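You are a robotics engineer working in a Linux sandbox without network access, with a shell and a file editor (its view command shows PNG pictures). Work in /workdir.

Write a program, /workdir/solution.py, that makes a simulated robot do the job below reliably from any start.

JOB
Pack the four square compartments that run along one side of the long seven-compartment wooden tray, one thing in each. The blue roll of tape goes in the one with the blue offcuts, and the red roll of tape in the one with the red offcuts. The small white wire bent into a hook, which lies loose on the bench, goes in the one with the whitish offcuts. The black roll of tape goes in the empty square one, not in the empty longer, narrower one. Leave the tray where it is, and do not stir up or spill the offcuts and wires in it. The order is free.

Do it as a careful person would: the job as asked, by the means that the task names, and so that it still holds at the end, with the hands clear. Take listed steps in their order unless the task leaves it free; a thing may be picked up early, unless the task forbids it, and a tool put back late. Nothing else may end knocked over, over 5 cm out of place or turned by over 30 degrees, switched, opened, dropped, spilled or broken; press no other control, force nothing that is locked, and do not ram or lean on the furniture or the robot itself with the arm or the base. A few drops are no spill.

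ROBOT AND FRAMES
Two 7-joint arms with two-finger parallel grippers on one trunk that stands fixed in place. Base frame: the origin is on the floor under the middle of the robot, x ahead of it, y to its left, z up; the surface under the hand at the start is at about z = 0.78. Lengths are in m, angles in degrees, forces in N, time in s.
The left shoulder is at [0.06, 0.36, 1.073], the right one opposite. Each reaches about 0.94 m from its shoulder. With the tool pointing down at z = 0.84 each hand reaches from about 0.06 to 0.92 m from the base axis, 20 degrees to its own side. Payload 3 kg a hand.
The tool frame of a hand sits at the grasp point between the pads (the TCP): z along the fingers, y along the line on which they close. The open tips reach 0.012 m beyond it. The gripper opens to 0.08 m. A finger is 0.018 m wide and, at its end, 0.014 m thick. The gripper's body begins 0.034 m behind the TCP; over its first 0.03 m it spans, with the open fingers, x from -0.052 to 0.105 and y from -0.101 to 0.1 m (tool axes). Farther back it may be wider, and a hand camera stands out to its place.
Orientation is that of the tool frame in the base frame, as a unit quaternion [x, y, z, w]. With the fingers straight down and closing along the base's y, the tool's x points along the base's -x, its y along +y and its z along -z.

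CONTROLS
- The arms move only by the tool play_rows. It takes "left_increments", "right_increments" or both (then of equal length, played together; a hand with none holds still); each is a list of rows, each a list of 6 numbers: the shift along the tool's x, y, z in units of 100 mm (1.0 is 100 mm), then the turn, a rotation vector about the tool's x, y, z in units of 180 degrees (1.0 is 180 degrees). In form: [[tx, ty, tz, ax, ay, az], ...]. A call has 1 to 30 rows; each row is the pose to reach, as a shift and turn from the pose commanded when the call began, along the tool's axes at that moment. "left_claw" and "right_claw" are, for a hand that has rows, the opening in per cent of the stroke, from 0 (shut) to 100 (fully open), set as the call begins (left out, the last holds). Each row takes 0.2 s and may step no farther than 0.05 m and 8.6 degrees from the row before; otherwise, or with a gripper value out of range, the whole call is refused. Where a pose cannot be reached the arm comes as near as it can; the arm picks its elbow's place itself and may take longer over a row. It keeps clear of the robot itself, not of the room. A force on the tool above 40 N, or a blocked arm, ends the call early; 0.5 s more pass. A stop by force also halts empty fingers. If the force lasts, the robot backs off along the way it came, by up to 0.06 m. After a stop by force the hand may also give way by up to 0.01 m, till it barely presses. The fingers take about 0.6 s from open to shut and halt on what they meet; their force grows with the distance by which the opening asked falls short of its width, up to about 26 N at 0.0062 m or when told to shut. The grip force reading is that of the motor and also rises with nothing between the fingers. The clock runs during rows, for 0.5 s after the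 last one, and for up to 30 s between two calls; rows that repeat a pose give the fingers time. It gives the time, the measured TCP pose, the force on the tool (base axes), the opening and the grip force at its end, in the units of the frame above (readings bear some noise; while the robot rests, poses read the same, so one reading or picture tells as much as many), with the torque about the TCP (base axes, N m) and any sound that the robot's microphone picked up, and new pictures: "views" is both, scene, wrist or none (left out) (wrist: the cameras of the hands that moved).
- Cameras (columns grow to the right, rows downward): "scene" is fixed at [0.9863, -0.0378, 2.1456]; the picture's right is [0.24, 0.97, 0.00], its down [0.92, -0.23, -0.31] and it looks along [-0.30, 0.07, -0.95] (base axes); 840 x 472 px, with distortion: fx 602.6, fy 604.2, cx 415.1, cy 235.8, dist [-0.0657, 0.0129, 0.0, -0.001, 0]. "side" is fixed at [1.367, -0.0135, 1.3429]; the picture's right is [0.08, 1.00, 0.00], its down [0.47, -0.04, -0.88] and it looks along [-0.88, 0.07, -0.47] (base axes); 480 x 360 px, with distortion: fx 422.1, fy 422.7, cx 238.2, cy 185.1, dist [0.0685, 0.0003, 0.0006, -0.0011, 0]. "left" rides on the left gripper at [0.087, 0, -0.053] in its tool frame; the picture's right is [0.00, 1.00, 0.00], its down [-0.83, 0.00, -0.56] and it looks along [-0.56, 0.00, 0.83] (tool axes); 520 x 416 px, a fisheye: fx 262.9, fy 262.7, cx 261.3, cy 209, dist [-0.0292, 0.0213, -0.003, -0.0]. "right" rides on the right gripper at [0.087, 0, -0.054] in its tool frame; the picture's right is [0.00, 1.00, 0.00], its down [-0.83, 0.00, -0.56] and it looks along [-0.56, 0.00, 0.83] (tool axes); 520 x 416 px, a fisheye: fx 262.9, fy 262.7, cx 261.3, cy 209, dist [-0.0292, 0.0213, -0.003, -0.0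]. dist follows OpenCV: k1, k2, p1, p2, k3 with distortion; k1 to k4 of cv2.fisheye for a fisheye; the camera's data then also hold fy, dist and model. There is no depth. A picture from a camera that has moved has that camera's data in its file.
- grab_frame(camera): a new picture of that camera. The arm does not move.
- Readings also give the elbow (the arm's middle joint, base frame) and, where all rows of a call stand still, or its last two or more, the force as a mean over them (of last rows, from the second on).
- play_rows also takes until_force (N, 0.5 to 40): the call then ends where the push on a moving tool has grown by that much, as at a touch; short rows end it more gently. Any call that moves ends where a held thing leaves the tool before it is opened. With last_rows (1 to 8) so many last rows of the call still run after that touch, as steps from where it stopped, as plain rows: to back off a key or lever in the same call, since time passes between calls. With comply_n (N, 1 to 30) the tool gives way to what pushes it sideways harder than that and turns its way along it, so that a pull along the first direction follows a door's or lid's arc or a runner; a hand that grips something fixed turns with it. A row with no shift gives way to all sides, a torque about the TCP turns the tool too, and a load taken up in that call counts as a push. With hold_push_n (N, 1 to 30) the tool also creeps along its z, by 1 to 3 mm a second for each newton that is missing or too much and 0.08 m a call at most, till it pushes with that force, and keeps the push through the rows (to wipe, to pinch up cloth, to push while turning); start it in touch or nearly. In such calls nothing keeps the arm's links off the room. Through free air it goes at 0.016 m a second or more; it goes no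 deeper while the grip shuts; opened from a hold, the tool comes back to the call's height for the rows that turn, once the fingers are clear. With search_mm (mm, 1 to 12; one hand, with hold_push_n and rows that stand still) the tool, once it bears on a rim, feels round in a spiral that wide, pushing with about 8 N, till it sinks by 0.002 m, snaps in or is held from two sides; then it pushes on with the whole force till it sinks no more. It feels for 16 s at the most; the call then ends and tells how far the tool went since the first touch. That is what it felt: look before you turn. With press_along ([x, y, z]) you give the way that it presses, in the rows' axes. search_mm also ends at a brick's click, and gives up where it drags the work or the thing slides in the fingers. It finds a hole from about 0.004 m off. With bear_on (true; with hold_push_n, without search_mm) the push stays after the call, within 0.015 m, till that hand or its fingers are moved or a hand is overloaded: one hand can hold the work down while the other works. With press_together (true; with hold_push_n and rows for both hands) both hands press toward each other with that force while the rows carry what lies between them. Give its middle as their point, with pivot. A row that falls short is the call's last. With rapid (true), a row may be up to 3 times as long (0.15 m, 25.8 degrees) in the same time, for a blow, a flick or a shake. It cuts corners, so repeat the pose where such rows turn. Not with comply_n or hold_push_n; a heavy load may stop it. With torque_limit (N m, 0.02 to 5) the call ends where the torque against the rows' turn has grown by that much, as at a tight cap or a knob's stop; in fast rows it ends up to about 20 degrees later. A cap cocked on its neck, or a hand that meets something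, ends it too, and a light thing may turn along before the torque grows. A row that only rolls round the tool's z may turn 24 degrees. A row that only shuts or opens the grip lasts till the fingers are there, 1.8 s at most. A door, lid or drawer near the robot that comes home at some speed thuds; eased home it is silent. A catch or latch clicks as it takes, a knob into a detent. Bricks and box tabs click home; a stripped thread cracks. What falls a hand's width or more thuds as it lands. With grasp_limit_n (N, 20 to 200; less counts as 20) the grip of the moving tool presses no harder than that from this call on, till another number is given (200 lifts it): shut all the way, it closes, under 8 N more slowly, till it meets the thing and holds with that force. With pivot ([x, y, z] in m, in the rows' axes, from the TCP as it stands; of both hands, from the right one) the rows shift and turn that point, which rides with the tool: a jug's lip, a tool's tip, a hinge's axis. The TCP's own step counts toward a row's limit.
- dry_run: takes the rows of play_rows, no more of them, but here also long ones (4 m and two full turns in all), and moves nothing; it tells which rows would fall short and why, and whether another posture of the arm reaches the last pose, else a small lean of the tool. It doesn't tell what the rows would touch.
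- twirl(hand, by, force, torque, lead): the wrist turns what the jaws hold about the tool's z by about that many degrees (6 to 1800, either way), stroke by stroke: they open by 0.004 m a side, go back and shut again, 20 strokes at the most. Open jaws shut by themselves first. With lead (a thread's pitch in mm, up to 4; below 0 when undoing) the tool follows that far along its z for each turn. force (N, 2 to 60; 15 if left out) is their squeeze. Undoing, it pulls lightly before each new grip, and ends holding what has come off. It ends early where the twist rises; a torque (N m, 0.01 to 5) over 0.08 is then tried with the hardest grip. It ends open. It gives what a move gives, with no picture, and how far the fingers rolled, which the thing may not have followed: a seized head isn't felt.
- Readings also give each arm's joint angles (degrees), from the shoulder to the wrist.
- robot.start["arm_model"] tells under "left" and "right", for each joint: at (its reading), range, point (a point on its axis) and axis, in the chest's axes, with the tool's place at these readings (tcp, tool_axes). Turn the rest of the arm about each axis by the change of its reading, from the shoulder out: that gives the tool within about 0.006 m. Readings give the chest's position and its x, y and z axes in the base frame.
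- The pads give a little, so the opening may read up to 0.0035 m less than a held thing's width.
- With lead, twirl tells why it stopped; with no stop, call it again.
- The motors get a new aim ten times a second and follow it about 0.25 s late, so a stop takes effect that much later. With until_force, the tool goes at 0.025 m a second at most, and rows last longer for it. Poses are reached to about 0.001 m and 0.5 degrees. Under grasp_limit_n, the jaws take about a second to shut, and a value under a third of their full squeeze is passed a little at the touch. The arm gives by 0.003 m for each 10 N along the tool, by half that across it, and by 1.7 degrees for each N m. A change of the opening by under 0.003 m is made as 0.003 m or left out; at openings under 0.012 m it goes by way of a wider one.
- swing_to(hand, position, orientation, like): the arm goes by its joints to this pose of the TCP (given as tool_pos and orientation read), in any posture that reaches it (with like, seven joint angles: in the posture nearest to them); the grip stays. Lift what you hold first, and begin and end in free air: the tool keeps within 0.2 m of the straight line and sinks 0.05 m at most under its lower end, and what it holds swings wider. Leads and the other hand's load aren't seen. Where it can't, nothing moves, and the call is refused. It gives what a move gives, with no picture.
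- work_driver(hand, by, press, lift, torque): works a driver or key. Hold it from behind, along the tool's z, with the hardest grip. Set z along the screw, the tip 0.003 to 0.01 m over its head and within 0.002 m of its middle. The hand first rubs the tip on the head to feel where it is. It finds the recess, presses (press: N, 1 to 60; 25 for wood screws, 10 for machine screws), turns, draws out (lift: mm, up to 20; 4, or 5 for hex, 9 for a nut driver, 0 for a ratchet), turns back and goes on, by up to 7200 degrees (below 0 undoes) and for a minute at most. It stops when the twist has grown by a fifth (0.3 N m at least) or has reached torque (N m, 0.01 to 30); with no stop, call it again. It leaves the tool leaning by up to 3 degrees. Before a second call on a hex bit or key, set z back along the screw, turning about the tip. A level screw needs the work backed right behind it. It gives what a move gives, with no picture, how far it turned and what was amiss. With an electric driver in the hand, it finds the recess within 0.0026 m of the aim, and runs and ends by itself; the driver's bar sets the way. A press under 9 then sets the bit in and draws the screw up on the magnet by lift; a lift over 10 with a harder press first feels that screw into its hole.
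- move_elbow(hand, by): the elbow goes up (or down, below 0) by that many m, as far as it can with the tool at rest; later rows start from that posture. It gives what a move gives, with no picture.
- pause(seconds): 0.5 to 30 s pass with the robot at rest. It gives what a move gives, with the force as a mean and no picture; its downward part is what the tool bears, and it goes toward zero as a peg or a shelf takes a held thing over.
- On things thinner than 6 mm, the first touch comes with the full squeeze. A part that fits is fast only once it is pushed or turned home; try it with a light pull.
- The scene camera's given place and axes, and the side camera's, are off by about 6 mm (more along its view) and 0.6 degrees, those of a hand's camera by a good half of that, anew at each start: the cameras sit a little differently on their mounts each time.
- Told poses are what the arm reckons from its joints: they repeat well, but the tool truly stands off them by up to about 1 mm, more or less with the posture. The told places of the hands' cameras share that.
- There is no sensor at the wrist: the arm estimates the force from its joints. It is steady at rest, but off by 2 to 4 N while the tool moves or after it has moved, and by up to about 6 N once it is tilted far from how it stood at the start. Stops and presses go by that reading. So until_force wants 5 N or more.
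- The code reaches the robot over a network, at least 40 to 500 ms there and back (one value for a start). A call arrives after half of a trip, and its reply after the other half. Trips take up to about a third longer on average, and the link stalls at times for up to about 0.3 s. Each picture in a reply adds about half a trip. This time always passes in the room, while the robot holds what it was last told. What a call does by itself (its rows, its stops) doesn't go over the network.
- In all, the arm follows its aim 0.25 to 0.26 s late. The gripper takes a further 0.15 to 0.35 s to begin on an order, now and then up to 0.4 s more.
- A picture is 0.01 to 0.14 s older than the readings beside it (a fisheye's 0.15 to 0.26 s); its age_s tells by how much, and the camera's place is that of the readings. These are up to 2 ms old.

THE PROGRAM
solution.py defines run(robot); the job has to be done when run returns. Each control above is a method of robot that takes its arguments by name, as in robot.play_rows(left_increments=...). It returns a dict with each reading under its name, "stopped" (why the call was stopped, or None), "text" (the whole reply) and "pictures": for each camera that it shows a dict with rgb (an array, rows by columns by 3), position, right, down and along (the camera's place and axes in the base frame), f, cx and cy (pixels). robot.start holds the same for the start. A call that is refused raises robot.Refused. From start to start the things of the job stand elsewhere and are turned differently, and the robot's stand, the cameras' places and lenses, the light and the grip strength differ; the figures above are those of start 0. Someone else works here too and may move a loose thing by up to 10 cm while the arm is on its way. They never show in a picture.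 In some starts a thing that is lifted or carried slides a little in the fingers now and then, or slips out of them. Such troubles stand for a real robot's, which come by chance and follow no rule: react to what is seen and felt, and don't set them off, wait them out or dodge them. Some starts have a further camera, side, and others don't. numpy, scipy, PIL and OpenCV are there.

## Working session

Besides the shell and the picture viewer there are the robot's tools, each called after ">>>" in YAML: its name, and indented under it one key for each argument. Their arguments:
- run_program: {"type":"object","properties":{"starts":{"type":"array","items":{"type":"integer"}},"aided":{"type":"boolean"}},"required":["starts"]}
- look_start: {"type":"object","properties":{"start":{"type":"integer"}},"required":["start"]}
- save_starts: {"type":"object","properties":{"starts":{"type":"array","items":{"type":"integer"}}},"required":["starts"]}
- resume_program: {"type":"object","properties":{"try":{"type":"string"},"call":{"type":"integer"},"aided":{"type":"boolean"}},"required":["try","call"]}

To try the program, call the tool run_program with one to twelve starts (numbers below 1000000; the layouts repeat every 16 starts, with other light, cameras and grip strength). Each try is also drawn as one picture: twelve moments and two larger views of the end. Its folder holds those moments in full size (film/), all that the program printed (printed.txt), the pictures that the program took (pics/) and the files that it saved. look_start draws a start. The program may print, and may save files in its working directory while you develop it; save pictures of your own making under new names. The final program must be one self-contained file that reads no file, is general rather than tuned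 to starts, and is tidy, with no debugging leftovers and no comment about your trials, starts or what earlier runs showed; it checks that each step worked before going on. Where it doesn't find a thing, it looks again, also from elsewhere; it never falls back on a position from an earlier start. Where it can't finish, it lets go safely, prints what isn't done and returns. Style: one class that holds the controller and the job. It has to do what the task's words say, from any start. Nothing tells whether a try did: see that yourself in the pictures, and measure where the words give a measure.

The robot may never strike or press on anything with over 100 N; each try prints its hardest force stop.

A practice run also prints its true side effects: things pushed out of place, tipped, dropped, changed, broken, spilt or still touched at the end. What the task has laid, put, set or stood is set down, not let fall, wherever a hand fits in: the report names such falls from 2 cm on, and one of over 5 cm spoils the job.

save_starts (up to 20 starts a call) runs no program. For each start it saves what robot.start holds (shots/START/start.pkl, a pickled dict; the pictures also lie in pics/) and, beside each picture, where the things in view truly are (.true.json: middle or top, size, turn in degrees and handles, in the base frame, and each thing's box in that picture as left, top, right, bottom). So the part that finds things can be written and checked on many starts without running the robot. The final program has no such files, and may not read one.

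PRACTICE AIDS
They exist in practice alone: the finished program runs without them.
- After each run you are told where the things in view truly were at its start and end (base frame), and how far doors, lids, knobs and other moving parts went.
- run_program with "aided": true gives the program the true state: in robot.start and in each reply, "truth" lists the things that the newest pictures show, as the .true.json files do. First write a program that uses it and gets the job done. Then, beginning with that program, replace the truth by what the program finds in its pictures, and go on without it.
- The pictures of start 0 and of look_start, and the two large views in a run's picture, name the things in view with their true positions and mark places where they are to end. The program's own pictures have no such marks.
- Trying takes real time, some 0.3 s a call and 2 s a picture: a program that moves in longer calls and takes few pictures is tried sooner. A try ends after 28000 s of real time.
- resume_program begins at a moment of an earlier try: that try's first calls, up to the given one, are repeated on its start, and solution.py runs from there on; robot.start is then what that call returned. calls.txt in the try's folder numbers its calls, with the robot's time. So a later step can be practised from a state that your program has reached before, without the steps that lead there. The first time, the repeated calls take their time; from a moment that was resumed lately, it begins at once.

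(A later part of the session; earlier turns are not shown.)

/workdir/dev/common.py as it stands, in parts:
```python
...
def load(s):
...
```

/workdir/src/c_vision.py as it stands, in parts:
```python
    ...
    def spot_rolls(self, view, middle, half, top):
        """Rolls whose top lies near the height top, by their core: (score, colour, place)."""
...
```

```bash
cd /workdir && cat src/c_vision.py
```

```text
    # ---------------------------------------------------------------- cameras

    def make_view(self, camera, picture):
        """A picture with its camera's data and, for a hand camera, the state of that hand."""
        view = SimpleNamespace(
            camera=camera, rgb=np.asarray(picture["rgb"], np.float32),
            position=np.array(picture["position"], float),
            axes=np.array([picture["right"], picture["down"], picture["along"]], float),
            focal=np.array([picture["f"], picture.get("fy", picture["f"])]),
            middle=np.array([picture["cx"], picture["cy"]]),
            dist=np.r_[picture.get("dist", ()), np.zeros(5)],
            fisheye=picture.get("model") == "fisheye", tool=None)
        if camera in self.SIDE:
            view.tool = (self.position(camera), self.rotation(camera), self.gap(camera))
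        return view

    def look(self, camera):
        return self.make_view(camera, self.robot.grab_frame(camera=camera)["pictures"][camera])

    def camera_pose(self, view, mount=None):
        """The camera's place and axes, corrected by the shift and turn of its mount."""
        if mount is None:
            mount = self.mounts.get(view.camera, np.zeros(6))
        turn = Rotation.from_rotvec(mount[3:]).as_matrix()
        return view.position + mount[:3] @ view.axes, turn.T @ view.axes

    def project(self, view, points, mount=None):
        position, axes = self.camera_pose(view, mount)
        x, y, z = np.moveaxis((points - position) @ axes.T, -1, 0)
        k = view.dist
        if view.fisheye:
            radius = np.hypot(x, y) + 1e-9
            angle = np.arctan2(radius, z)
            scale = angle * np.polyval([k[3], k[2], k[1], k[0], 1], np.minimum(angle, 1.5) ** 2)
            u, v = x * scale / radius, y * scale / radius
        else:
            x, y = np.clip([x, y] / np.maximum(z, 1e-3), -1.5, 1.5)
            square = x * x + y * y
            scale = np.polyval([k[4], k[1], k[0], 1], square)
            u = x * scale + 2 * k[2] * x * y + k[3] * (square + 2 * x * x)
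            v = y * scale + 2 * k[3] * x * y + k[2] * (square + 2 * y * y)
        return np.stack([u, v], -1) * view.focal + view.middle

    def in_sight(self, view, points, pixels):
        """Which points lie in the picture and are not hidden by the camera's own hand."""
        height, width = view.rgb.shape[:2]
        seen = ((pixels > 2) & (pixels < [width - 3, height - 3])).all(-1)
        if view.tool is None:
            return seen
        seen &= np.linalg.norm(pixels - view.middle, axis=-1) < 0.52 * width
        position, rotation, gap = view.tool
        eye = (self.camera_pose(view)[0] - position) @ rotation.as_matrix()
        rays = (points - position) @ rotation.as_matrix() - eye
        for plane in (0.011, 0.0, -0.011):
            share = (plane - eye[0]) / np.minimum(rays[..., 0], -1e-9)
            y = np.abs(eye[1] + share * rays[..., 1]) - gap / 2
            z = eye[2] + share * rays[..., 2]
            thickness = np.interp(z, [-0.026, -0.006], [0.028, 0.016])
            finger = (y > -0.002) & (y < thickness) & (z < self.TIP + 0.001)
            seen &= (share > 1) | ~(finger | (z < -0.022))
        return seen

    def top_down(self, view, middle, half, z, pitch):
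        """The picture as it falls on the level plane z: colours, where they count, and places."""
        axes = [c + np.arange(-h, h + pitch / 2, pitch) for c, h in zip(middle[:2], half)]
        points = np.stack(np.broadcast_arrays(axes[0][:, None], axes[1][None], z), -1)
        pixels = self.project(view, points).astype(np.float32)
        image = cv2.remap(view.rgb, pixels[..., 0], pixels[..., 1], cv2.INTER_LINEAR)
        return image, self.in_sight(view, points, pixels), points[..., :2]

    def colours(self, view, points):
        """The colours at points in space, and which of them are in sight."""
        pixels = self.project(view, points)
        rows_columns = np.moveaxis(pixels[..., ::-1], -1, 0)
        channels = [map_coordinates(view.rgb[..., c], rows_columns, order=1) for c in range(3)]
        return np.stack(channels, -1), self.in_sight(view, points, pixels)

    @staticmethod
    def shifted(image, offset):
        """The image as sampled at an offset of (rows, columns)."""
        matrix = np.array([[1.0, 0.0, -offset[1]], [0.0, 1.0, -offset[0]]])
        return cv2.warpAffine(image, matrix, image.shape[::-1], borderMode=cv2.BORDER_REPLICATE)

    def ridge(self, level, offset):
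        """How much brighter each pixel is than both its neighbours at plus and minus offset."""
        return level - np.maximum(self.shifted(level, offset), self.shifted(level, -offset))

    @staticmethod
    def peaks(score, least, radius):
        """Indices of the local maxima that reach a least score, the best first."""
        tops = (score >= least) & (score == cv2.dilate(score, np.ones((2 * radius + 1,) * 2)))
        return sorted(zip(*np.nonzero(tops)), key=lambda index: -score[index])

    def trace_strip(self, view, points, across, width, reach, mount):
        """Find a bright level strip within reach of each of its expected middle points.

        Returns the pixels found, the strip's normals in the picture and which finds count.
        """
        pitch = 0.00025
        steps = np.arange(-reach - width, reach + width, pitch)
        along = np.cross(across, [0, 0, 1])
        patch = (points[:, None, None] + steps[:, None, None] * across[:, None, None]
                 + np.linspace(-0.4, 0.4, 5)[:, None] * width * along[:, None, None])
        pixels = self.project(view, patch, mount)
        brightness = view.rgb[..., 1:].mean(-1)
        profile = map_coordinates(brightness, [pixels[..., 1], pixels[..., 0]], order=1).mean(-1)
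        slope = gaussian_filter1d(profile, 2, order=1) / (profile.mean(1, keepdims=True) + 10)
        span = round(width / pitch)
        score = np.sqrt(slope[:, :-span].clip(0)) + np.sqrt((-slope[:, span:]).clip(0))
        best = score.argmax(1).clip(1, score.shape[1] - 2)
        before, top, after = (score[np.arange(len(points)), best + i] for i in (-1, 0, 1))
        fraction = np.clip(0.5 * (before - after) / (before - 2 * top + after - 1e-9), -1, 1)
        offset = steps[best] + (span / 2 + fraction) * pitch
        middles = points + offset[:, None] * across
        found = self.project(view, middles, mount)
        tangent = self.project(view, middles + 1e-4 * along, mount) - found
        normal = self.turned(tangent / np.linalg.norm(tangent, axis=1, keepdims=True), 90)
        good = (top > 0.2) & (np.abs(offset) < reach) & self.in_sight(view, middles, found)
        return found, normal, good

    def fit_strips(self, views, model, guess, spread, width, reaches):
        """Fit the values of a model of bright strips to pictures, in ever narrower searches.

        model(values) gives the strips' middle points, their cross directions and the camera's
        mount (or None). Returns the values and, per view, the share of points that agree.
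        """
        def misses(values, traces):
            points, _, mount = model(values)
            return [((self.project(view, points, mount) - found) * normal).sum(1)[good]
                    for view, (found, normal, good) in zip(views, traces)]

        def cost(change, traces, scale):
            miss = np.concatenate(misses(guess + change * spread, traces)) / scale
            return np.r_[3 * scale * np.sign(miss) * np.sqrt(np.log1p(miss ** 2)), change]

        change = np.zeros(len(guess))
        for reach in reaches:
            points, across, mount = model(guess + change * spread)
            traces = [self.trace_strip(v, points, across, width, reach, mount) for v in views]
            change = least_squares(cost, change, args=(traces, reach / 0.003), max_nfev=20).x
        values = guess + change * spread
        return values, [np.sum(np.abs(miss) < 0.8) / len(points) for miss in misses(values, traces)]

    # ---------------------------------------------------------------- finding the tray

    def spot_tray(self, view):
        """The best match of the rim's pattern in a picture: its score and the tray's pose."""
        pitch, half, middle = 0.0025, 0.5, np.array([0.65, 0.0])
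        image, seen, _ = self.top_down(view, middle, (half, half), self.rim, pitch)
        level = np.log(image[..., 1:].mean(-1) + 15)
        centre, margin = round(half / pitch), round(self.TRAY_HALF[1] / pitch) + 2
        size = len(level) - 2 * margin
        length = sum(wall[3] - wall[2] for wall in self.WALLS) / pitch
        best = (0.0, self.tray)
        for yaw in range(-90, 90, 3):
            matrix = cv2.getRotationMatrix2D((centre, centre), -yaw, 1)
            upright, valid = (cv2.warpAffine(a, matrix, level.shape) for a in (level, np.float32(seen)))
            sums = []
            for axis, offset in enumerate(np.eye(2) * 2.4):
                ridge = (self.ridge(upright, offset) / 0.25).clip(0, 1) * (valid > 0.99)
                ridge = cv2.blur(ridge, (7, 1) if axis == 0 else (1, 7)) ** 2
                ridge = cv2.dilate(ridge, np.ones((4, 1) if axis == 0 else (1, 4)))
                sums.append(np.cumsum(ridge if axis == 0 else ridge.T, axis=1))
            for flip in (1, -1):
                score = np.zeros((size, size), np.float32)
                for axis, *span, _ in self.WALLS:
                    at, a, b = (margin + round(flip * value / pitch) for value in span)
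                    rows = sums[axis][at:at + size]
                    wall = np.abs(rows[:, b:b + size] - rows[:, a:a + size])
                    score += wall if axis == 0 else wall.T
                score = cv2.blur(score, (3, 3)) / length
                index = np.unravel_index(score.argmax(), score.shape)
                if score[index] > best[0]:
                    place = middle + self.turned((np.array(index) + margin - centre) * pitch, yaw)
                    best = (score[index], np.r_[place, self.rim, yaw + 90 * (1 - flip)])
        return best

    def rim_model(self, values):
        """Points on the middle of the walls' tops for a tray pose, optionally with a mount."""
        points, across = [], []
        for axis, offset, start, end, height in self.WALLS:
            for along in np.linspace(start, end, int((end - start) / 0.007) + 1):
                points.append((along, offset, height) if axis else (offset, along, height))
                across.append((axis == 0, axis == 1, 0))
        turn = Rotation.from_euler("z", values[3], degrees=True)
        mount = values[4:] if len(values) > 4 else None
        return turn.apply(points) + values[:3], turn.apply(np.array(across, float)), mount

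    def track_tray(self, view):
        """Bring the tray's pose up to date from a calibrated hand camera; False if not seen."""
        spread = np.array([0.01, 0.01, 0.0002, 2.0])
        for search in (False, True):
            guess = self.spot_tray(view)[1] if search else self.tray
            pose, (share,) = self.fit_strips([view], self.rim_model, guess, spread,
                                             self.WALL_WIDTH, (0.008, 0.004, 0.002))
            if share > 0.3:
                self.tray = np.r_[pose[:2], self.rim, pose[3]]
                return True
        return False

    def floor_colours(self, view, square):
        """Colours on the floor of a square compartment, as far as it shows, over the rim's."""
        grid = np.stack(np.meshgrid(*[np.linspace(-0.03, 0.03, 31)] * 2), -1).reshape(-1, 2)
        floor = self.bench + 0.010
        points = np.c_[self.from_tray(square + grid), np.full(len(grid), floor)]
        eye = self.camera_pose(view)[0]
        at_rim = points + (eye - points) * (self.rim - floor) / (eye[2] - floor)
        colours, seen = self.colours(view, points)
        seen &= (np.abs(self.to_tray(at_rim) - square) < self.SQUARE_HALF - 0.002).all(1)
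        rim, rim_seen = self.colours(view, self.rim_model(self.tray)[0])
        return (colours[seen] + 3) / np.median(rim[rim_seen], axis=0)

    def read_compartments(self, views):
        """Match each thing to a square compartment by the colour of the offcuts in it."""
        shares = []
        for square in self.SQUARES:
            red, green, blue = np.vstack([self.floor_colours(view, square) for view in views]).T
            if len(red) < 300:
                raise RuntimeError("a compartment's floor is out of sight")
            shares.append([np.mean(blue > 2 * red), np.mean((red > 1.8 * green) & (blue > green)),
                           np.mean((np.abs(np.log(blue / red)) < 0.25) & (green > 0.15))])
        shares = np.array(shares)
        fits = np.c_[shares[:, :2], -shares.sum(1), shares[:, 2]]
        squares, things = linear_sum_assignment(fits, maximize=True)
        if any(fits[s, t] < 0.03 for s, t in zip(squares, things) if t != 2):
            raise RuntimeError("the offcuts' colours are unclear")
        self.goals = {list(self.NAMES)[t]: self.SQUARES[s] for s, t in zip(squares, things)}

    # ---------------------------------------------------------------- finding the things

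    def circle(self, count):
        angles = np.linspace(0, 2 * np.pi, count, endpoint=False)
        return np.c_[np.cos(angles), np.sin(angles), np.zeros(count)]

    def roll_colour(self, view, top):
        """The colour of the roll whose top face has this middle, judged against its core."""
        rays = self.circle(24)
        core, seen = self.colours(view, top + self.CORE_RADIUS * rays)
        face, face_seen = self.colours(view, top + 0.0255 * rays)
        seen &= face_seen
        if seen.sum() < 6:
            return None
        red, green, blue = np.median(np.log((face[seen] + 5) / (core[seen] + 5)), axis=0)
        if red - green > 0.2 and blue - green > -0.1:
            return "red"
        if blue - red > 0.62:
            return "blue"
        return "black" if blue - red > 0.0 and green < -0.15 else None

    def spot_rolls(self, view, middle, half, top):
        """Rolls whose top lies near the height top, by their core: (score, colour, place)."""
        pitch = 0.0015
        image, seen, places = self.top_down(view, middle, half, top, pitch)
        level = cv2.GaussianBlur(np.log(image[..., 1] + 10), (0, 0), 0.6)
        score = np.zeros_like(level)
        rays = self.circle(20)[:, :2] / pitch
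        for ray in rays:
            bore, core, face = (self.shifted(level, ray * r) for r in (0.0125, self.CORE_RADIUS, 0.025))
            valid = self.shifted(np.float32(seen), ray * 0.025) > 0.99
            score += ((core - np.maximum(bore, face)) / 0.2).clip(-0.5, 1) * valid / len(rays)
        found = []
        for index in self.peaks(score, 0.35, 12):
            place = np.r_[places[index], top]
            found.append((score[index], self.roll_colour(view, place), place))
        return found

    def fit_roll(self, views, guess, reaches=(0.005, 0.003, 0.0015)):
        """The middle of a roll's top face, and per view the share of its core that agrees."""
        rays = self.circle(48)
        return self.fit_strips(views, lambda top: (top + self.CORE_RADIUS * rays, rays, None), guess,
                               np.array([0.01, 0.01, 0.005]), self.CORE_WIDTH, reaches)

    def hook_line(self, pose):
        """The hook's middle line for a pose (x, y, angle, side up as 1 or -1)."""
        return self.turned(self.HOOK * [pose[3], 1], pose[2]) + pose[:2]

    def spot_hooks(self, view, middle, half):
        """Matches of the hook's shape on the open bench: (score, pose), the best first."""
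        pitch, height = 0.001, self.bench + 0.002
        image, seen, places = self.top_down(view, middle, half, height, pitch)
        eye = self.camera_pose(view)[0]
        for share in np.linspace(0, (self.rim - height) / (eye[2] - height), 4):
            seen &= self.tray_distance(places + share * (eye[:2] - places)) > 0.002
        level = cv2.GaussianBlur(np.log(image[..., 2] + 25), (0, 0), 0.8)
        ridges = [(self.ridge(level, self.turned([0, 4.0], angle)) / 0.35).clip(0, 1) * seen
                  for angle in range(0, 180, 15)]
        clutter = cv2.blur(np.max(ridges, axis=0), (55, 55))
        margin = 40
        ridges = [np.pad(cv2.GaussianBlur(ridge, (0, 0), 0.7), margin) for ridge in ridges]
        best, poses = np.zeros_like(level), np.zeros(level.shape + (2,), np.float32)
        for side in (1, -1):
            for angle in range(0, 360, 10):
                line = self.hook_line((0, 0, angle, side))[1:-1] / pitch
                tangents = np.gradient(line, axis=0)
                beyond = [line[0] - 3 * tangents[0], line[-1] + 3 * tangents[-1]]
                weights = [1 / len(line)] * len(line) + [-0.2, -0.2]
                score = np.zeros_like(level)
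                for point, tangent, weight in zip([*line, *beyond], [*tangents, *tangents[[0, -1]]], weights):
                    ridge = ridges[round(np.degrees(np.arctan2(tangent[1], tangent[0])) / 15) % 12]
                    row, column = np.round(point).astype(int) + margin
                    score += weight * ridge[row:row + len(level), column:column + level.shape[1]]
                poses[score > best] = angle, side
                best = np.maximum(best, score)
        best -= 2 * (clutter - 0.1).clip(0)
        return [(best[index], np.r_[places[index], poses[index]]) for index in self.peaks(best, 0.35, 20)]

    def fit_hook(self, view, pose):
        """A rough pose of the hook made exact, and the share of the wire that agrees."""
        def model(values):
            line = self.hook_line(np.r_[values, pose[3]])[1:-1]
            across = self.turned(np.gradient(line, axis=0), 90)
            across /= np.linalg.norm(across, axis=1, keepdims=True)
            level = np.zeros(len(line))
            return np.c_[line, level + self.bench + 0.002], np.c_[across, level], None

        values, (share,) = self.fit_strips([view], model, pose[:3], np.array([0.002, 0.002, 6.0]),
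                                           0.0033, (0.003, 0.002))
        return np.r_[values, pose[3]], share
```

```bash
cd /workdir && cat dev/common.py dev/t_tray.py dev/mont.py dev/explib.py; cat dev/exp6.py 2>/dev/null
```

```text
import sys,glob,json,pickle,os,time,numpy as np,cv2
sys.path.insert(0,'dev')
from mont import mont
from types import SimpleNamespace
np.set_printoptions(precision=3,suppress=True,linewidth=170)
exec(''.join(open(f).read() for f in sorted(glob.glob('src/[a-e]_*.py'))))
def load(s):
    st=pickle.load(open(f'shots/{s}/start.pkl','rb')); P=TrayPacker(SimpleNamespace(start=st))
    V={c:P.make_view(c,p) for c,p in st['pictures'].items()}
    T={}
    for f in glob.glob(f'shots/{s}/pics/*.true.json'):
        for t in json.load(open(f))['things']: T[(t['name'],tuple(t.get('centre',t.get('top'))))]=t
    tray=np.array([k[1] for k in T if k[0].startswith('blue offcut comp')][0][:2])+[0.035,0.117]
    rolls=sorted([np.array(k[1][:2]) for k in T if k[0]=='insulating tape'],key=lambda p:p[1])
    hook=[t for k,t in T.items() if 'hooked' in k[0]][0]
    return P,V,tray,rolls,hook
exec(open('dev/common.py').read())
for s in range(int(sys.argv[1]),int(sys.argv[2])):
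    P,V,tray,rolls,hook=load(s); o=f'{s:3d}'; t0=time.time()
    for c,v in V.items():
        sc,p=P.spot_tray(v); e=np.linalg.norm(p[:2]-tray)*1000
        o+=f' | {c[:2]} {sc:.2f} {e:3.0f} {p[3]:3.0f}'+('!' if e>30 or abs(p[3])>6 else ' ')
    print(o,round(time.time()-t0,1),flush=True)
import sys,cv2,numpy as np
def mont(ims,cols,out,k=1.0,labels=None):
    ims=[cv2.resize(i,None,fx=k,fy=k,interpolation=cv2.INTER_CUBIC if k>1 else cv2.INTER_AREA) if k!=1 else i.copy() for i in ims]
    H=max(i.shape[0] for i in ims); W=max(i.shape[1] for i in ims)
    rows=(len(ims)+cols-1)//cols
    o=np.zeros((rows*H,cols*W,3),np.uint8)
    for n,i in enumerate(ims):
        if i.ndim==2: i=cv2.cvtColor(i,cv2.COLOR_GRAY2BGR)
        if labels is not None: cv2.putText(i,str(labels[n]),(3,14),0,0.5,(0,255,0),1)
        o[n//cols*H:n//cols*H+i.shape[0],n%cols*W:n%cols*W+i.shape[1]]=i
    cv2.imwrite(out,o)
if __name__=='__main__':
    cols=int(sys.argv[1]);k=float(sys.argv[2]);fs=sys.argv[3:]
    mont([cv2.imread(f) for f in fs],cols,'view/m.png',k,[f.split('/')[-1] for f in fs])
import numpy as np, cv2, pickle
from scipy.spatial.transform import Rotation as Rot, Slerp
np.set_printoptions(precision=4, suppress=True, linewidth=150)
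def down(yaw=0.0):
    return Rot.from_euler('z', yaw, degrees=True) * Rot.from_quat([0,1,0,0])
class X:
    def __init__(s, robot):
        s.r=robot; s.last=dict(robot.start); s.cmd={}; s.n=0; s.saved=[]
        for h in ('left','right'): s.sync(h)
    def sync(s,h):
        s.cmd[h]=(np.array(s.last[h+'_tool_pos']),Rot.from_quat(s.last[h+'_orientation']))
    def pos(s,h): return np.array(s.last[h+'_tool_pos'])
    def note(s,h,tag=''):
        l=s.last
        print(tag,'t',l['time'],'p',l[h+'_tool_pos'],'q',l[h+'_orientation'],'F',l[h+'_contact_force'],'gap',l[h+'_finger_gap'],'gf',l[h+'_finger_force'],'stop',l['stopped'])
    def move(s,h,p=None,R=None,claw=None,step=0.04,hold=0,tag=None,**kw):
        p0,R0=s.cmd[h]
        p=p0 if p is None else np.array(p,float); R=R0 if R is None else R
        rv=(R0.inv()*R).as_rotvec()
        n=max(1,int(np.ceil(max(np.linalg.norm(p-p0)/step,np.degrees(np.linalg.norm(rv))/8))))
        d=R0.inv().apply(p-p0)
        rows=[list(np.r_[d*k/n*10,rv*k/n/np.pi]) for k in range(1,n+1)]
        rows+= [rows[-1]]*hold
        a={h+'_increments':rows}
        if claw is not None: a[h+'_claw']=claw
        r=s.r.play_rows(**a,**kw); s.last.update(r)
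        if r['stopped']: s.sync(h)
        else: s.cmd[h]=(p,R)
        if tag is not None: s.note(h,tag)
        return r
    def snap(s,cam,tag=''):
        r=s.r.grab_frame(camera=cam)
        p=r['pictures'][cam]
        d={k:v for k,v in s.last.items() if k not in('pictures',)}
        d.update({k:v for k,v in r.items() if k!='pictures'})
        s.saved.append(dict(tag=tag,cam=cam,pic=p,state=d))
        return r
    def dump(s,name='snaps.pkl'):
        pickle.dump(s.saved,open(name,'wb'))
def things(r,name):
    t=r['truth']
    return [x for x in t if name in x['name']]
def rot2(a): a=np.radians(a); return np.array([[np.cos(a),-np.sin(a)],[np.sin(a),np.cos(a)]])
H=np.array([(340,108),(316,106),(270,108),(225,114),(195,128),(175,152),(165,190),(168,225),(185,262),(203,290),(220,315),(263,372)])[:,::-1]/7500+[0.487,0.092]
H=(H-[0.5165,0.1212])@rot2(17).T
def tr(x):
    t=things(x.last,'hooked')[0]; return t['centre'],t['yaw'],t['tilt'],t['foot_top_z']
def run(robot):
    x=X(robot); h='left'
    x.move(h,[0.517,0.122,0.86],down(0),claw=20,hold=10)
    for leg,push,claw in (('B',5,0),('A',5,0),('B',0,0),('A',8,0),('B',5,0),('M',5,0)):
        c,yaw,tilt,_=tr(x); print('---',leg,push,claw,tr(x))
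        if tilt>90: break
        P=H@rot2(yaw).T+c[:2]
        e,o={'A':(P[1],P[3]),'B':(P[10],P[8]),'M':(P[4],P[6])}[leg]; d=(o-e)/np.linalg.norm(o-e); g=e+d*0.005
        a=np.degrees(np.arctan2(d[1],d[0])); a=(a+90)%180-90
        x.move(h,[g[0],g[1],0.81],down(a),claw=18)
        x.move(h,[g[0],g[1],0.797]); x.move(h,[g[0],g[1],0.788],step=0.001,until_force=6,tag='touch')
        kw=dict(hold_push_n=push) if push else {}
        if push: x.move(h,hold=4,tag='push',**kw)
        x.move(h,claw=claw,hold=5,tag='pinch',**kw); print(tr(x)); x.sync(h)
        x.move(h,[g[0],g[1],0.80],step=0.004,tag='lift1'); print(tr(x))
        x.move(h,[g[0],g[1],0.83],step=0.02,tag='lift2'); print(tr(x)); x.snap(h,'held')
        x.move(h,[g[0]+0.05,g[1],0.83],down(a-40),step=0.03,hold=10); x.move(h,[0.52,0.12,0.81],down(a),step=0.03,tag='back'); print(tr(x))
        x.move(h,[0.52,0.12,0.795],step=0.005); x.move(h,claw=18,hold=1,tag='open'); x.move(h,[0.52,0.12,0.82])
    x.dump()
```

```bash
cd /workdir && cat > dev/t_rolls.py <<'EOF'
exec(open('dev/common.py').read())
for s in range(int(sys.argv[1]),int(sys.argv[2])):
    P,V,tray,rolls,hook=load(s); t0=time.time(); o=f'{s:3d}'
    for c,v in V.items():
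        f=P.spot_rolls(v,np.array([0.6,0]),(0.35,0.62),0.799)
        o+=f' | {c[:2]}'
        for sc,col,pl in f[:6]:
            d=[np.linalg.norm(pl[:2]-r) for r in rolls]; i=int(np.argmin(d))
            if d[i]<0.03: o+=f' {"BRK"[i]}:{(col or "-")[:3]}:{sc:.2f}'+('' if col==['blue','red','black'][i] else '!')
            else: o+=f' (x:{(col or "-")[:3]}:{sc:.2f})'
    print(o,round(time.time()-t0,1),flush=True)
EOF
(python3 dev/t_rolls.py 0 28 > view/r1.txt &  python3 dev/t_rolls.py 28 56 > view/r2.txt; wait); cat view/r1.txt view/r2.txt
```

```text
  0 | sc B:blu:1.00 B:blu:1.00 B:blu:1.00 B:blu:1.00 K:bla:1.00 K:bla:1.00 | ri B:blu:1.00 B:blu:1.00 B:blu:1.00 R:red:1.00 R:red:1.00 R:red:1.00 | le K:bla:1.00 K:bla:1.00 K:bla:1.00 K:bla:1.00 B:bla:0.42! (x:-:0.36) | si B:blu:1.00 R:red:1.00 R:red:1.00 R:red:1.00 R:red:1.00 R:red:1.00 0.8
  1 | sc R:red:1.00 R:red:1.00 R:red:1.00 R:red:1.00 R:red:1.00 R:red:1.00 | ri R:red:1.00 R:red:1.00 R:red:1.00 R:red:1.00 R:red:1.00 R:red:1.00 | le R:red:1.00 R:red:1.00 R:red:1.00 R:red:1.00 K:bla:1.00 K:bla:1.00 | si K:-:1.00! K:bla:1.00 K:-:1.00! K:-:1.00! R:-:0.87! B:bla:0.52! 0.7
  2 | sc R:blu:1.00! R:blu:1.00! R:blu:1.00! R:blu:1.00! B:red:1.00! B:red:1.00! | ri R:blu:1.00! R:blu:1.00! B:red:1.00! B:red:1.00! B:red:1.00! B:red:1.00! | le K:bla:1.00 K:bla:1.00 K:bla:1.00 K:bla:1.00 K:bla:1.00 R:blu:0.63! | si B:red:1.00! R:blu:1.00! R:blu:1.00! B:-:1.00! B:red:1.00! B:red:1.00! 0.7
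  3 | sc R:red:1.00 R:red:1.00 R:red:1.00 R:red:1.00 R:red:1.00 R:red:1.00 | ri R:red:1.00 R:red:1.00 R:red:1.00 R:red:1.00 R:red:1.00 B:blu:1.00 | le R:red:1.00 R:red:1.00 R:red:1.00 R:red:1.00 R:red:1.00 R:red:1.00 | si K:bla:1.00 K:bla:1.00 K:bla:1.00 K:bla:1.00 K:bla:1.00 K:bla:1.00 0.7
  4 | sc B:blu:1.00 B:blu:1.00 B:blu:1.00 B:blu:1.00 R:red:1.00 R:red:1.00 | ri R:red:1.00 R:red:1.00 R:red:1.00 R:red:1.00 B:blu:0.99 | le K:bla:1.00 K:bla:1.00 K:bla:1.00 K:bla:1.00 K:bla:1.00 K:bla:1.00 | si B:blu:1.00 R:red:1.00 R:red:1.00 R:red:1.00 K:-:0.73! (x:-:0.44) 0.7
  5 | sc R:red:1.00 R:red:1.00 R:red:1.00 R:red:1.00 R:red:1.00 R:red:1.00 | ri R:red:1.00 R:red:1.00 R:red:1.00 R:red:1.00 R:red:1.00 R:red:1.00 | le B:bla:0.79! K:bla:0.37 (x:-:0.36) | si K:bla:1.00 K:bla:1.00 K:bla:1.00 K:bla:1.00 K:bla:1.00 K:bla:1.00 0.7
  6 | sc R:blu:1.00! R:blu:1.00! R:blu:1.00! R:blu:1.00! K:bla:1.00 K:bla:1.00 | ri R:blu:1.00! R:blu:1.00! R:blu:1.00! B:red:1.00! B:red:1.00! B:-:1.00! | le R:blu:1.00! R:blu:1.00! R:blu:1.00! R:blu:1.00! K:bla:1.00 K:bla:1.00 | si B:red:0.92! R:blu:0.87! K:-:0.48! 0.7
  7 | sc K:bla:1.00 K:bla:1.00 K:bla:1.00 K:bla:1.00 K:bla:1.00 R:red:1.00 | ri B:blu:1.00 R:red:0.97 (x:-:0.36) | le K:bla:1.00 K:bla:1.00 K:bla:1.00 R:red:1.00 R:red:1.00 R:red:1.00 | si K:bla:1.00 K:bla:1.00 K:bla:1.00 K:bla:1.00 K:bla:1.00 K:bla:1.00 0.8
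  8 | sc R:red:1.00 R:red:1.00 R:red:1.00 R:red:1.00 R:red:1.00 R:red:1.00 | ri R:red:1.00 R:red:1.00 R:red:1.00 R:red:1.00 R:red:1.00 B:blu:1.00 | le R:red:1.00 R:red:1.00 R:red:1.00 R:red:1.00 R:red:1.00 K:bla:1.00 | si R:red:1.00 R:red:1.00 R:red:1.00 R:red:1.00 B:blu:1.00 K:-:0.75! 0.7
  9 | sc R:red:1.00 R:red:1.00 R:red:1.00 R:red:1.00 R:red:1.00 R:red:1.00 | ri R:red:1.00 R:red:1.00 B:blu:1.00 B:blu:1.00 (x:bla:0.38) (x:-:0.37) | le R:red:1.00 R:red:1.00 R:red:1.00 R:red:1.00 K:bla:0.53 | si K:bla:1.00 K:bla:1.00 K:-:1.00! K:bla:1.00 K:bla:1.00 K:-:1.00! 0.8
 10 | sc R:red:1.00 R:red:1.00 R:red:1.00 R:red:1.00 R:red:1.00 R:red:1.00 | ri R:red:1.00 R:red:1.00 R:red:1.00 R:red:1.00 R:red:1.00 R:red:1.00 | le R:red:1.00 R:red:1.00 R:red:1.00 R:red:1.00 R:red:1.00 R:red:1.00 | si B:blu:1.00 B:blu:1.00 R:red:0.96 K:-:0.78! 0.8
 11 | sc K:bla:1.00 K:bla:1.00 B:blu:1.00 B:blu:1.00 R:red:0.85 R:red:0.85 | ri R:red:1.00 R:red:1.00 R:red:1.00 R:red:1.00 R:red:1.00 R:red:1.00 | le R:red:1.00 R:red:1.00 R:red:1.00 K:bla:1.00 K:bla:1.00 K:bla:1.00 | si K:-:1.00! K:-:1.00! K:-:1.00! K:bla:1.00 R:red:0.82 (x:-:0.48) 0.8
 12 | sc R:red:1.00 R:red:1.00 R:red:1.00 R:red:1.00 B:blu:1.00 B:blu:1.00 | ri R:red:1.00 R:red:1.00 R:red:1.00 R:red:1.00 B:blu:1.00 B:blu:1.00 | le R:red:1.00 R:red:1.00 R:red:1.00 R:red:1.00 R:red:1.00 R:red:1.00 | si K:bla:1.00 K:bla:1.00 K:bla:1.00 K:bla:1.00 K:bla:1.00 K:bla:1.00 0.8
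 13 | sc B:blu:1.00 B:blu:1.00 B:blu:1.00 B:blu:1.00 K:bla:1.00 R:red:0.95 | ri R:red:1.00 R:red:1.00 B:blu:0.97 (x:-:0.41) (x:-:0.41) (x:bla:0.40) | le R:red:1.00 R:red:1.00 R:red:1.00 R:red:1.00 R:red:1.00 R:red:1.00 | si B:blu:1.00 B:blu:1.00 R:red:0.96 K:bla:0.85 (x:-:0.49) (x:-:0.45) 0.8
 14 | sc R:red:1.00 R:red:1.00 R:red:1.00 R:red:1.00 R:red:1.00 B:blu:1.00 | ri R:red:1.00 R:red:1.00 R:red:1.00 B:blu:1.00 (x:bla:0.40) (x:-:0.38) | le R:red:1.00 R:red:1.00 R:red:1.00 R:red:1.00 R:red:1.00 R:red:1.00 | si K:bla:1.00 K:bla:1.00 K:bla:1.00 K:bla:1.00 K:bla:1.00 R:red:0.42 0.8
 15 | sc B:blu:1.00 B:blu:1.00 B:blu:1.00 R:red:1.00 R:red:1.00 R:red:1.00 | ri B:blu:1.00 B:blu:1.00 B:blu:1.00 B:blu:1.00 R:red:1.00 R:red:1.00 | le R:red:1.00 K:bla:1.00 K:bla:1.00 K:bla:1.00 K:bla:1.00 K:bla:1.00 | si K:bla:1.00 K:bla:1.00 K:bla:1.00 K:bla:1.00 0.8
 16 | sc B:blu:1.00 B:blu:1.00 B:blu:1.00 B:blu:1.00 R:red:1.00 R:red:1.00 | ri B:blu:1.00 B:blu:1.00 R:red:1.00 R:red:1.00 R:red:1.00 R:red:1.00 | le K:bla:1.00 K:bla:1.00 K:bla:1.00 K:bla:1.00 K:bla:1.00 K:bla:1.00 | si B:blu:1.00 B:blu:1.00 R:red:1.00 R:red:1.00 R:red:1.00 R:red:1.00 0.8
 17 | sc R:red:1.00 R:red:1.00 R:red:1.00 R:red:1.00 R:red:1.00 R:red:1.00 | ri R:red:1.00 R:red:1.00 R:red:1.00 R:red:1.00 R:red:1.00 R:red:1.00 | le R:red:1.00 K:bla:1.00 K:bla:1.00 K:bla:1.00 K:bla:1.00 K:bla:1.00 | si R:red:1.00 B:blu:1.00 K:bla:0.54 0.8
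 18 | sc K:bla:1.00 K:bla:1.00 (x:red:0.48) R:blu:0.43! (x:-:0.43) (x:-:0.40) | ri R:blu:1.00! R:blu:1.00! R:blu:1.00! B:red:1.00! B:red:1.00! B:red:1.00! | le K:bla:1.00 K:bla:1.00 R:blu:0.99! | si B:red:1.00! R:bla:0.87! K:bla:0.54 0.8
 19 | sc R:red:1.00 R:red:1.00 R:red:1.00 R:red:1.00 R:red:1.00 R:red:1.00 | ri R:red:1.00 R:red:1.00 B:blu:1.00 K:bla:1.00 K:bla:1.00 K:bla:1.00 | le R:red:1.00 K:bla:1.00 K:-:1.00! K:bla:1.00 K:bla:1.00 K:bla:1.00 | si R:red:1.00 R:red:1.00 R:red:1.00 B:blu:1.00 (x:-:0.76) (x:-:0.41) 0.8
 20 | sc B:blu:1.00 B:blu:1.00 B:blu:1.00 R:red:1.00 R:red:1.00 R:red:1.00 | ri B:blu:1.00 R:red:1.00 R:red:1.00 R:red:1.00 R:red:1.00 R:red:1.00 | le K:bla:1.00 K:bla:1.00 K:bla:1.00 K:bla:1.00 K:bla:1.00 K:bla:1.00 | si R:-:1.00! B:blu:0.99 (x:-:0.63) 0.8
 21 | sc R:red:1.00 R:red:1.00 R:red:1.00 R:red:1.00 R:red:1.00 R:red:1.00 | ri R:red:1.00 R:red:1.00 R:red:1.00 R:red:1.00 R:red:1.00 B:blu:1.00 | le K:bla:0.55 | si R:red:1.00 R:red:1.00 R:red:1.00 R:red:1.00 B:blu:1.00 B:blu:1.00 0.8
 22 | sc K:bla:1.00 K:bla:1.00 K:bla:1.00 B:red:1.00! B:red:1.00! B:red:1.00! | ri R:blu:1.00! R:blu:1.00! B:red:1.00! B:red:1.00! B:red:1.00! B:red:1.00! | le K:bla:1.00 K:bla:1.00 K:bla:1.00 K:bla:1.00 K:bla:1.00 R:bla:0.97! | si B:red:1.00! B:red:1.00! R:bla:0.63! (x:-:0.37) 0.8
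 23 | sc K:bla:1.00 K:bla:1.00 R:red:1.00 R:red:1.00 R:red:1.00 R:red:1.00 | ri R:red:1.00 R:red:1.00 R:red:1.00 R:red:1.00 B:blu:0.96 | le K:bla:1.00 K:bla:1.00 K:bla:1.00 R:red:1.00 R:red:1.00 R:red:1.00 | si K:bla:1.00 K:bla:1.00 K:bla:1.00 K:bla:1.00 K:bla:1.00 K:bla:1.00 0.8
 24 | sc R:red:1.00 R:red:1.00 R:red:1.00 R:red:1.00 R:red:1.00 R:red:1.00 | ri R:red:1.00 R:red:1.00 R:red:1.00 R:red:1.00 R:red:1.00 R:red:1.00 | le R:red:1.00 R:red:1.00 K:bla:1.00 K:bla:1.00 K:bla:1.00 K:bla:1.00 | si K:bla:1.00 K:bla:1.00 K:bla:1.00 K:bla:1.00 K:bla:1.00 K:bla:1.00 0.8
 25 | sc R:red:1.00 R:red:1.00 R:red:1.00 R:red:1.00 R:red:1.00 R:red:1.00 | ri R:red:1.00 R:red:1.00 R:red:1.00 R:red:1.00 R:red:1.00 R:red:1.00 | le K:bla:1.00 K:bla:1.00 K:bla:1.00 K:bla:1.00 K:bla:1.00 K:bla:1.00 | si B:blu:1.00 B:blu:1.00 R:red:0.82 K:bla:0.55 0.7
 26 | sc R:red:1.00 R:red:1.00 R:red:1.00 R:red:1.00 R:red:1.00 R:red:1.00 | ri R:red:1.00 B:blu:1.00 B:blu:1.00 (x:red:0.46) (x:bla:0.40) (x:-:0.37) | le R:red:1.00 R:red:1.00 R:red:1.00 R:red:1.00 R:red:1.00 K:bla:1.00 | si R:red:1.00 R:red:1.00 R:red:1.00 R:red:1.00 R:red:1.00 R:red:1.00 0.8
 27 | sc B:blu:1.00 B:blu:1.00 K:bla:1.00 R:red:0.99 (x:-:0.41) (x:-:0.40) | ri R:red:1.00 R:red:1.00 R:red:1.00 R:red:1.00 R:red:1.00 R:red:1.00 | le R:red:1.00 R:red:1.00 R:red:1.00 R:red:1.00 R:red:1.00 R:red:1.00 | si R:red:1.00 B:blu:1.00 (x:bla:0.56) 0.8
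 28 | sc R:red:1.00 R:red:1.00 R:red:1.00 R:red:1.00 R:red:1.00 R:red:1.00 | ri R:red:1.00 R:red:1.00 R:red:1.00 R:red:1.00 B:blu:1.00 B:blu:1.00 | le R:red:1.00 R:red:1.00 R:red:1.00 R:red:1.00 R:red:1.00 R:red:1.00 | si R:red:1.00 R:red:1.00 R:red:1.00 B:blu:1.00 K:-:0.78! (x:-:0.42) 0.8
 29 | sc R:red:1.00 R:red:1.00 R:red:1.00 R:red:1.00 R:red:1.00 R:red:1.00 | ri R:red:1.00 R:red:1.00 B:blu:1.00 (x:bla:0.44) (x:-:0.38) (x:-:0.37) | le R:red:1.00 R:red:1.00 R:red:1.00 R:red:1.00 R:red:1.00 R:red:1.00 | si R:red:1.00 R:red:1.00 R:red:1.00 R:red:1.00 K:bla:1.00 K:bla:1.00 0.7
 30 | sc R:red:1.00 R:red:1.00 R:red:1.00 R:red:1.00 R:red:1.00 R:red:1.00 | ri R:red:1.00 R:red:1.00 R:red:1.00 R:red:1.00 R:red:1.00 R:red:1.00 | le R:red:1.00 R:red:1.00 R:red:1.00 R:red:1.00 R:red:1.00 R:red:1.00 | si K:bla:1.00 K:bla:1.00 K:bla:1.00 K:bla:1.00 K:bla:1.00 R:-:0.67! 0.6
 31 | sc B:blu:1.00 B:blu:1.00 R:red:1.00 R:red:1.00 R:red:1.00 (x:-:0.61) | ri B:blu:1.00 B:blu:1.00 B:blu:1.00 B:blu:1.00 R:red:1.00 R:red:1.00 | le R:red:1.00 R:red:1.00 R:red:1.00 R:red:1.00 K:bla:1.00 K:bla:1.00 | si K:bla:1.00 K:bla:1.00 K:bla:1.00 K:bla:1.00 K:bla:1.00 K:bla:1.00 0.6
 32 | sc B:blu:1.00 B:blu:1.00 B:blu:1.00 B:blu:1.00 R:red:1.00 R:red:1.00 | ri B:blu:1.00 B:blu:1.00 B:blu:1.00 R:red:1.00 R:red:1.00 R:red:1.00 | le K:bla:1.00 K:bla:1.00 K:bla:1.00 K:bla:1.00 K:bla:1.00 K:bla:1.00 | si B:blu:0.99 R:red:0.97 K:bla:0.65 0.7
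 33 | sc R:red:1.00 R:red:1.00 R:red:1.00 R:red:1.00 B:blu:0.63 B:blu:0.63 | ri R:red:1.00 R:red:1.00 R:red:1.00 B:blu:1.00 B:blu:1.00 B:blu:1.00 | le R:red:1.00 R:red:1.00 R:red:1.00 R:red:1.00 R:red:1.00 R:red:1.00 | si B:blu:1.00 B:blu:1.00 R:red:0.93 K:-:0.43! 0.7
 34 | sc R:blu:1.00! R:blu:1.00! R:blu:1.00! R:blu:1.00! R:blu:1.00! B:red:1.00! | ri R:blu:1.00! R:blu:1.00! B:red:1.00! B:red:1.00! B:red:1.00! B:red:1.00! | le B:-:1.00! B:red:1.00! B:red:1.00! B:red:1.00! K:bla:1.00 K:bla:1.00 | si B:red:1.00! B:red:1.00! B:red:1.00! B:red:1.00! B:red:1.00! B:red:1.00! 0.7
 35 | sc R:red:1.00 R:red:1.00 R:red:1.00 R:red:1.00 R:red:1.00 R:red:1.00 | ri R:red:1.00 R:red:1.00 R:red:1.00 R:red:1.00 R:red:1.00 R:red:1.00 | le R:red:1.00 R:red:1.00 R:red:1.00 R:red:1.00 K:bla:1.00 K:bla:1.00 | si K:bla:1.00 K:bla:1.00 K:bla:1.00 K:bla:1.00 R:red:0.89 B:bla:0.42! 0.8
 36 | sc B:blu:1.00 B:blu:1.00 B:blu:1.00 R:red:1.00 R:red:1.00 R:red:1.00 | ri R:red:1.00 R:red:1.00 R:red:1.00 R:red:1.00 R:red:1.00 B:blu:0.96 | le K:bla:1.00 K:bla:1.00 K:bla:1.00 K:bla:1.00 K:bla:1.00 K:bla:1.00 | si B:bla:0.95! R:red:0.91 K:-:0.76! 0.8
 37 | sc R:red:1.00 R:red:1.00 R:red:1.00 R:red:1.00 R:red:1.00 R:red:1.00 | ri R:red:1.00 R:red:1.00 R:red:1.00 R:red:1.00 R:red:1.00 R:red:1.00 | le B:bla:0.93! K:bla:0.43 (x:-:0.38) (x:-:0.37) (x:-:0.36) (x:-:0.35) | si K:bla:1.00 K:bla:1.00 K:bla:1.00 K:bla:1.00 K:bla:1.00 K:bla:1.00 0.8
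 38 | sc K:bla:1.00 K:bla:1.00 K:bla:1.00 K:bla:1.00 B:red:1.00! B:red:1.00! | ri R:blu:1.00! R:blu:1.00! R:blu:1.00! R:blu:1.00! B:red:1.00! B:red:1.00! | le K:bla:1.00 K:bla:1.00 K:bla:1.00 K:bla:1.00 K:bla:1.00 K:bla:1.00 | si K:bla:1.00 K:bla:1.00 K:bla:1.00 K:bla:1.00 K:bla:1.00 K:bla:1.00 0.8
 39 | sc K:bla:1.00 K:bla:1.00 K:bla:1.00 B:blu:1.00 B:blu:1.00 R:red:0.85 | ri R:red:1.00 B:blu:0.96 K:bla:0.72 | le K:bla:1.00 K:bla:1.00 K:bla:1.00 K:bla:1.00 K:bla:1.00 R:red:1.00 | si K:-:1.00! K:-:1.00! K:bla:1.00 K:-:1.00! R:red:0.91 B:-:0.46! 0.8
 40 | sc R:red:1.00 R:red:1.00 R:red:1.00 R:red:1.00 K:bla:1.00 K:bla:1.00 | ri R:red:1.00 R:red:1.00 R:red:1.00 B:blu:1.00 (x:-:0.45) (x:-:0.43) | le R:red:1.00 R:red:1.00 R:red:1.00 R:red:1.00 R:red:1.00 K:bla:1.00 | si K:-:1.00! K:-:1.00! K:-:1.00! K:bla:1.00 K:-:1.00! K:bla:1.00 0.8
 41 | sc K:bla:1.00 K:bla:1.00 K:bla:1.00 R:red:1.00 R:red:1.00 R:red:1.00 | ri R:red:1.00 R:red:1.00 R:red:1.00 R:red:1.00 R:red:1.00 R:red:1.00 | le K:bla:1.00 K:bla:1.00 K:bla:1.00 K:bla:1.00 K:bla:1.00 R:red:1.00 | si B:blu:1.00 B:blu:1.00 R:red:0.95 K:bla:0.80 (x:-:0.40) (x:-:0.39) 0.8
 42 | sc R:red:1.00 R:red:1.00 R:red:1.00 R:red:1.00 R:red:1.00 B:blu:1.00 | ri R:red:1.00 R:red:1.00 R:red:1.00 R:red:1.00 R:red:1.00 R:red:1.00 | le R:red:1.00 R:red:1.00 R:red:1.00 R:red:1.00 R:red:1.00 R:red:1.00 | si R:red:1.00 B:blu:1.00 K:-:0.73! (x:red:0.43) 0.8
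 43 | sc R:red:1.00 R:red:1.00 R:red:1.00 R:red:1.00 R:red:1.00 R:red:1.00 | ri R:red:1.00 R:red:1.00 R:red:1.00 R:red:1.00 R:red:1.00 R:red:1.00 | le R:red:1.00 R:red:1.00 R:red:1.00 R:red:1.00 K:bla:1.00 K:bla:1.00 | si R:red:1.00 R:red:1.00 R:red:1.00 R:red:1.00 B:blu:1.00 K:-:0.93! 0.8
 44 | sc R:red:1.00 R:red:1.00 R:red:1.00 R:red:1.00 R:red:1.00 R:red:1.00 | ri R:red:1.00 R:red:1.00 R:red:1.00 R:red:1.00 B:blu:1.00 B:blu:1.00 | le R:red:1.00 R:red:1.00 R:red:1.00 R:red:1.00 R:red:1.00 R:red:1.00 | si R:red:0.91 B:blu:0.69 K:-:0.41! (x:-:0.36) 0.8
 45 | sc R:red:1.00 R:red:1.00 R:red:1.00 R:red:1.00 R:red:1.00 R:red:1.00 | ri R:red:1.00 R:red:1.00 B:bla:0.70! (x:-:0.46) | le R:red:1.00 R:red:1.00 R:red:1.00 R:red:1.00 R:red:1.00 R:red:1.00 | si K:bla:1.00 K:bla:1.00 K:bla:1.00 K:bla:1.00 K:bla:1.00 K:bla:1.00 0.8
 46 | sc R:red:1.00 R:red:1.00 R:red:1.00 R:red:1.00 R:red:1.00 R:red:1.00 | ri R:red:1.00 R:red:1.00 R:red:1.00 R:red:1.00 R:red:1.00 R:red:1.00 | le R:red:1.00 R:red:1.00 R:red:1.00 R:red:1.00 K:bla:1.00 K:bla:1.00 | si R:red:1.00 R:red:1.00 B:blu:1.00 B:blu:1.00 K:bla:0.53 0.8
 47 | sc B:blu:1.00 B:blu:1.00 R:red:1.00 R:red:1.00 R:red:1.00 R:red:1.00 | ri B:blu:1.00 B:blu:1.00 B:blu:1.00 B:blu:1.00 R:red:1.00 R:red:1.00 | le K:bla:1.00 K:bla:1.00 K:bla:1.00 K:bla:1.00 K:bla:1.00 K:bla:1.00 | si B:blu:1.00 B:blu:1.00 B:blu:1.00 R:red:1.00 R:red:1.00 R:red:1.00 0.8
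 48 | sc B:blu:1.00 B:blu:1.00 B:blu:1.00 B:blu:1.00 R:red:1.00 R:red:1.00 | ri B:blu:1.00 B:blu:1.00 B:blu:1.00 B:blu:1.00 B:blu:1.00 B:blu:1.00 | le B:bla:1.00! K:bla:1.00 K:bla:1.00 K:bla:1.00 K:bla:1.00 K:bla:1.00 | si R:red:1.00 R:red:1.00 B:blu:0.57 K:bla:0.40 0.8
 49 | sc R:red:1.00 R:red:1.00 R:red:1.00 R:red:1.00 R:red:1.00 R:red:1.00 | ri R:red:1.00 R:red:1.00 R:red:1.00 R:red:1.00 R:red:1.00 R:red:1.00 | le R:red:1.00 R:red:1.00 R:red:1.00 R:red:1.00 R:red:1.00 R:red:1.00 | si R:red:1.00 R:red:1.00 R:red:1.00 R:red:1.00 B:blu:1.00 B:blu:1.00 0.8
 50 | sc R:blu:1.00! B:-:1.00! B:red:1.00! R:blu:1.00! B:red:1.00! B:red:1.00! | ri R:blu:1.00! B:red:1.00! B:red:1.00! B:red:1.00! B:red:1.00! B:red:1.00! | le K:bla:1.00 K:bla:1.00 K:bla:1.00 K:bla:1.00 K:bla:1.00 R:bla:1.00! | si R:blu:1.00! B:red:1.00! B:red:1.00! B:red:1.00! B:red:1.00! B:red:1.00! 0.8
 51 | sc R:red:1.00 R:red:1.00 R:red:1.00 R:red:1.00 R:red:1.00 R:red:1.00 | ri R:red:1.00 R:red:1.00 R:red:1.00 R:red:1.00 B:blu:1.00 B:blu:1.00 | le R:red:1.00 R:red:1.00 R:red:1.00 R:red:1.00 R:red:1.00 K:bla:1.00 | si R:red:1.00 R:red:1.00 R:red:1.00 R:red:1.00 R:red:1.00 B:blu:1.00 0.8
 52 | sc B:blu:1.00 B:blu:1.00 B:blu:1.00 R:red:1.00 R:red:1.00 R:red:1.00 | ri R:red:1.00 R:red:1.00 R:red:1.00 R:red:1.00 R:red:1.00 R:red:1.00 | le K:bla:1.00 K:bla:1.00 K:bla:1.00 K:bla:1.00 K:bla:1.00 K:bla:1.00 | si K:-:1.00! K:bla:1.00 K:-:1.00! K:bla:1.00 K:bla:1.00 K:-:1.00! 0.8
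 53 | sc R:red:1.00 R:red:1.00 R:red:1.00 R:red:1.00 R:red:1.00 R:red:1.00 | ri R:red:1.00 R:red:1.00 R:red:1.00 R:red:1.00 R:red:1.00 R:red:1.00 | le K:bla:0.96 B:bla:0.57! (x:-:0.46) (x:-:0.37) (x:-:0.36) | si R:red:1.00 R:red:1.00 R:red:1.00 R:red:1.00 B:blu:1.00 B:blu:1.00 0.8
 54 | sc R:blu:1.00! R:blu:1.00! R:blu:1.00! K:bla:1.00 K:bla:1.00 K:bla:1.00 | ri R:blu:1.00! R:blu:1.00! B:red:1.00! B:red:1.00! B:red:1.00! B:red:1.00! | le K:bla:1.00 K:bla:1.00 K:bla:1.00 K:bla:1.00 K:bla:1.00 K:bla:1.00 | si K:bla:1.00 K:bla:1.00 K:bla:1.00 K:bla:1.00 K:bla:1.00 (x:-:0.38) 0.8
 55 | sc R:red:1.00 R:red:1.00 R:red:1.00 R:red:1.00 B:blu:1.00 B:blu:1.00 | ri R:red:1.00 R:red:1.00 B:blu:1.00 K:bla:0.42 (x:-:0.37) (x:-:0.36) | le K:bla:1.00 K:bla:1.00 K:bla:1.00 K:bla:1.00 K:bla:1.00 K:bla:1.00 | si B:blu:1.00 R:red:0.86 K:bla:0.55 0.8
```

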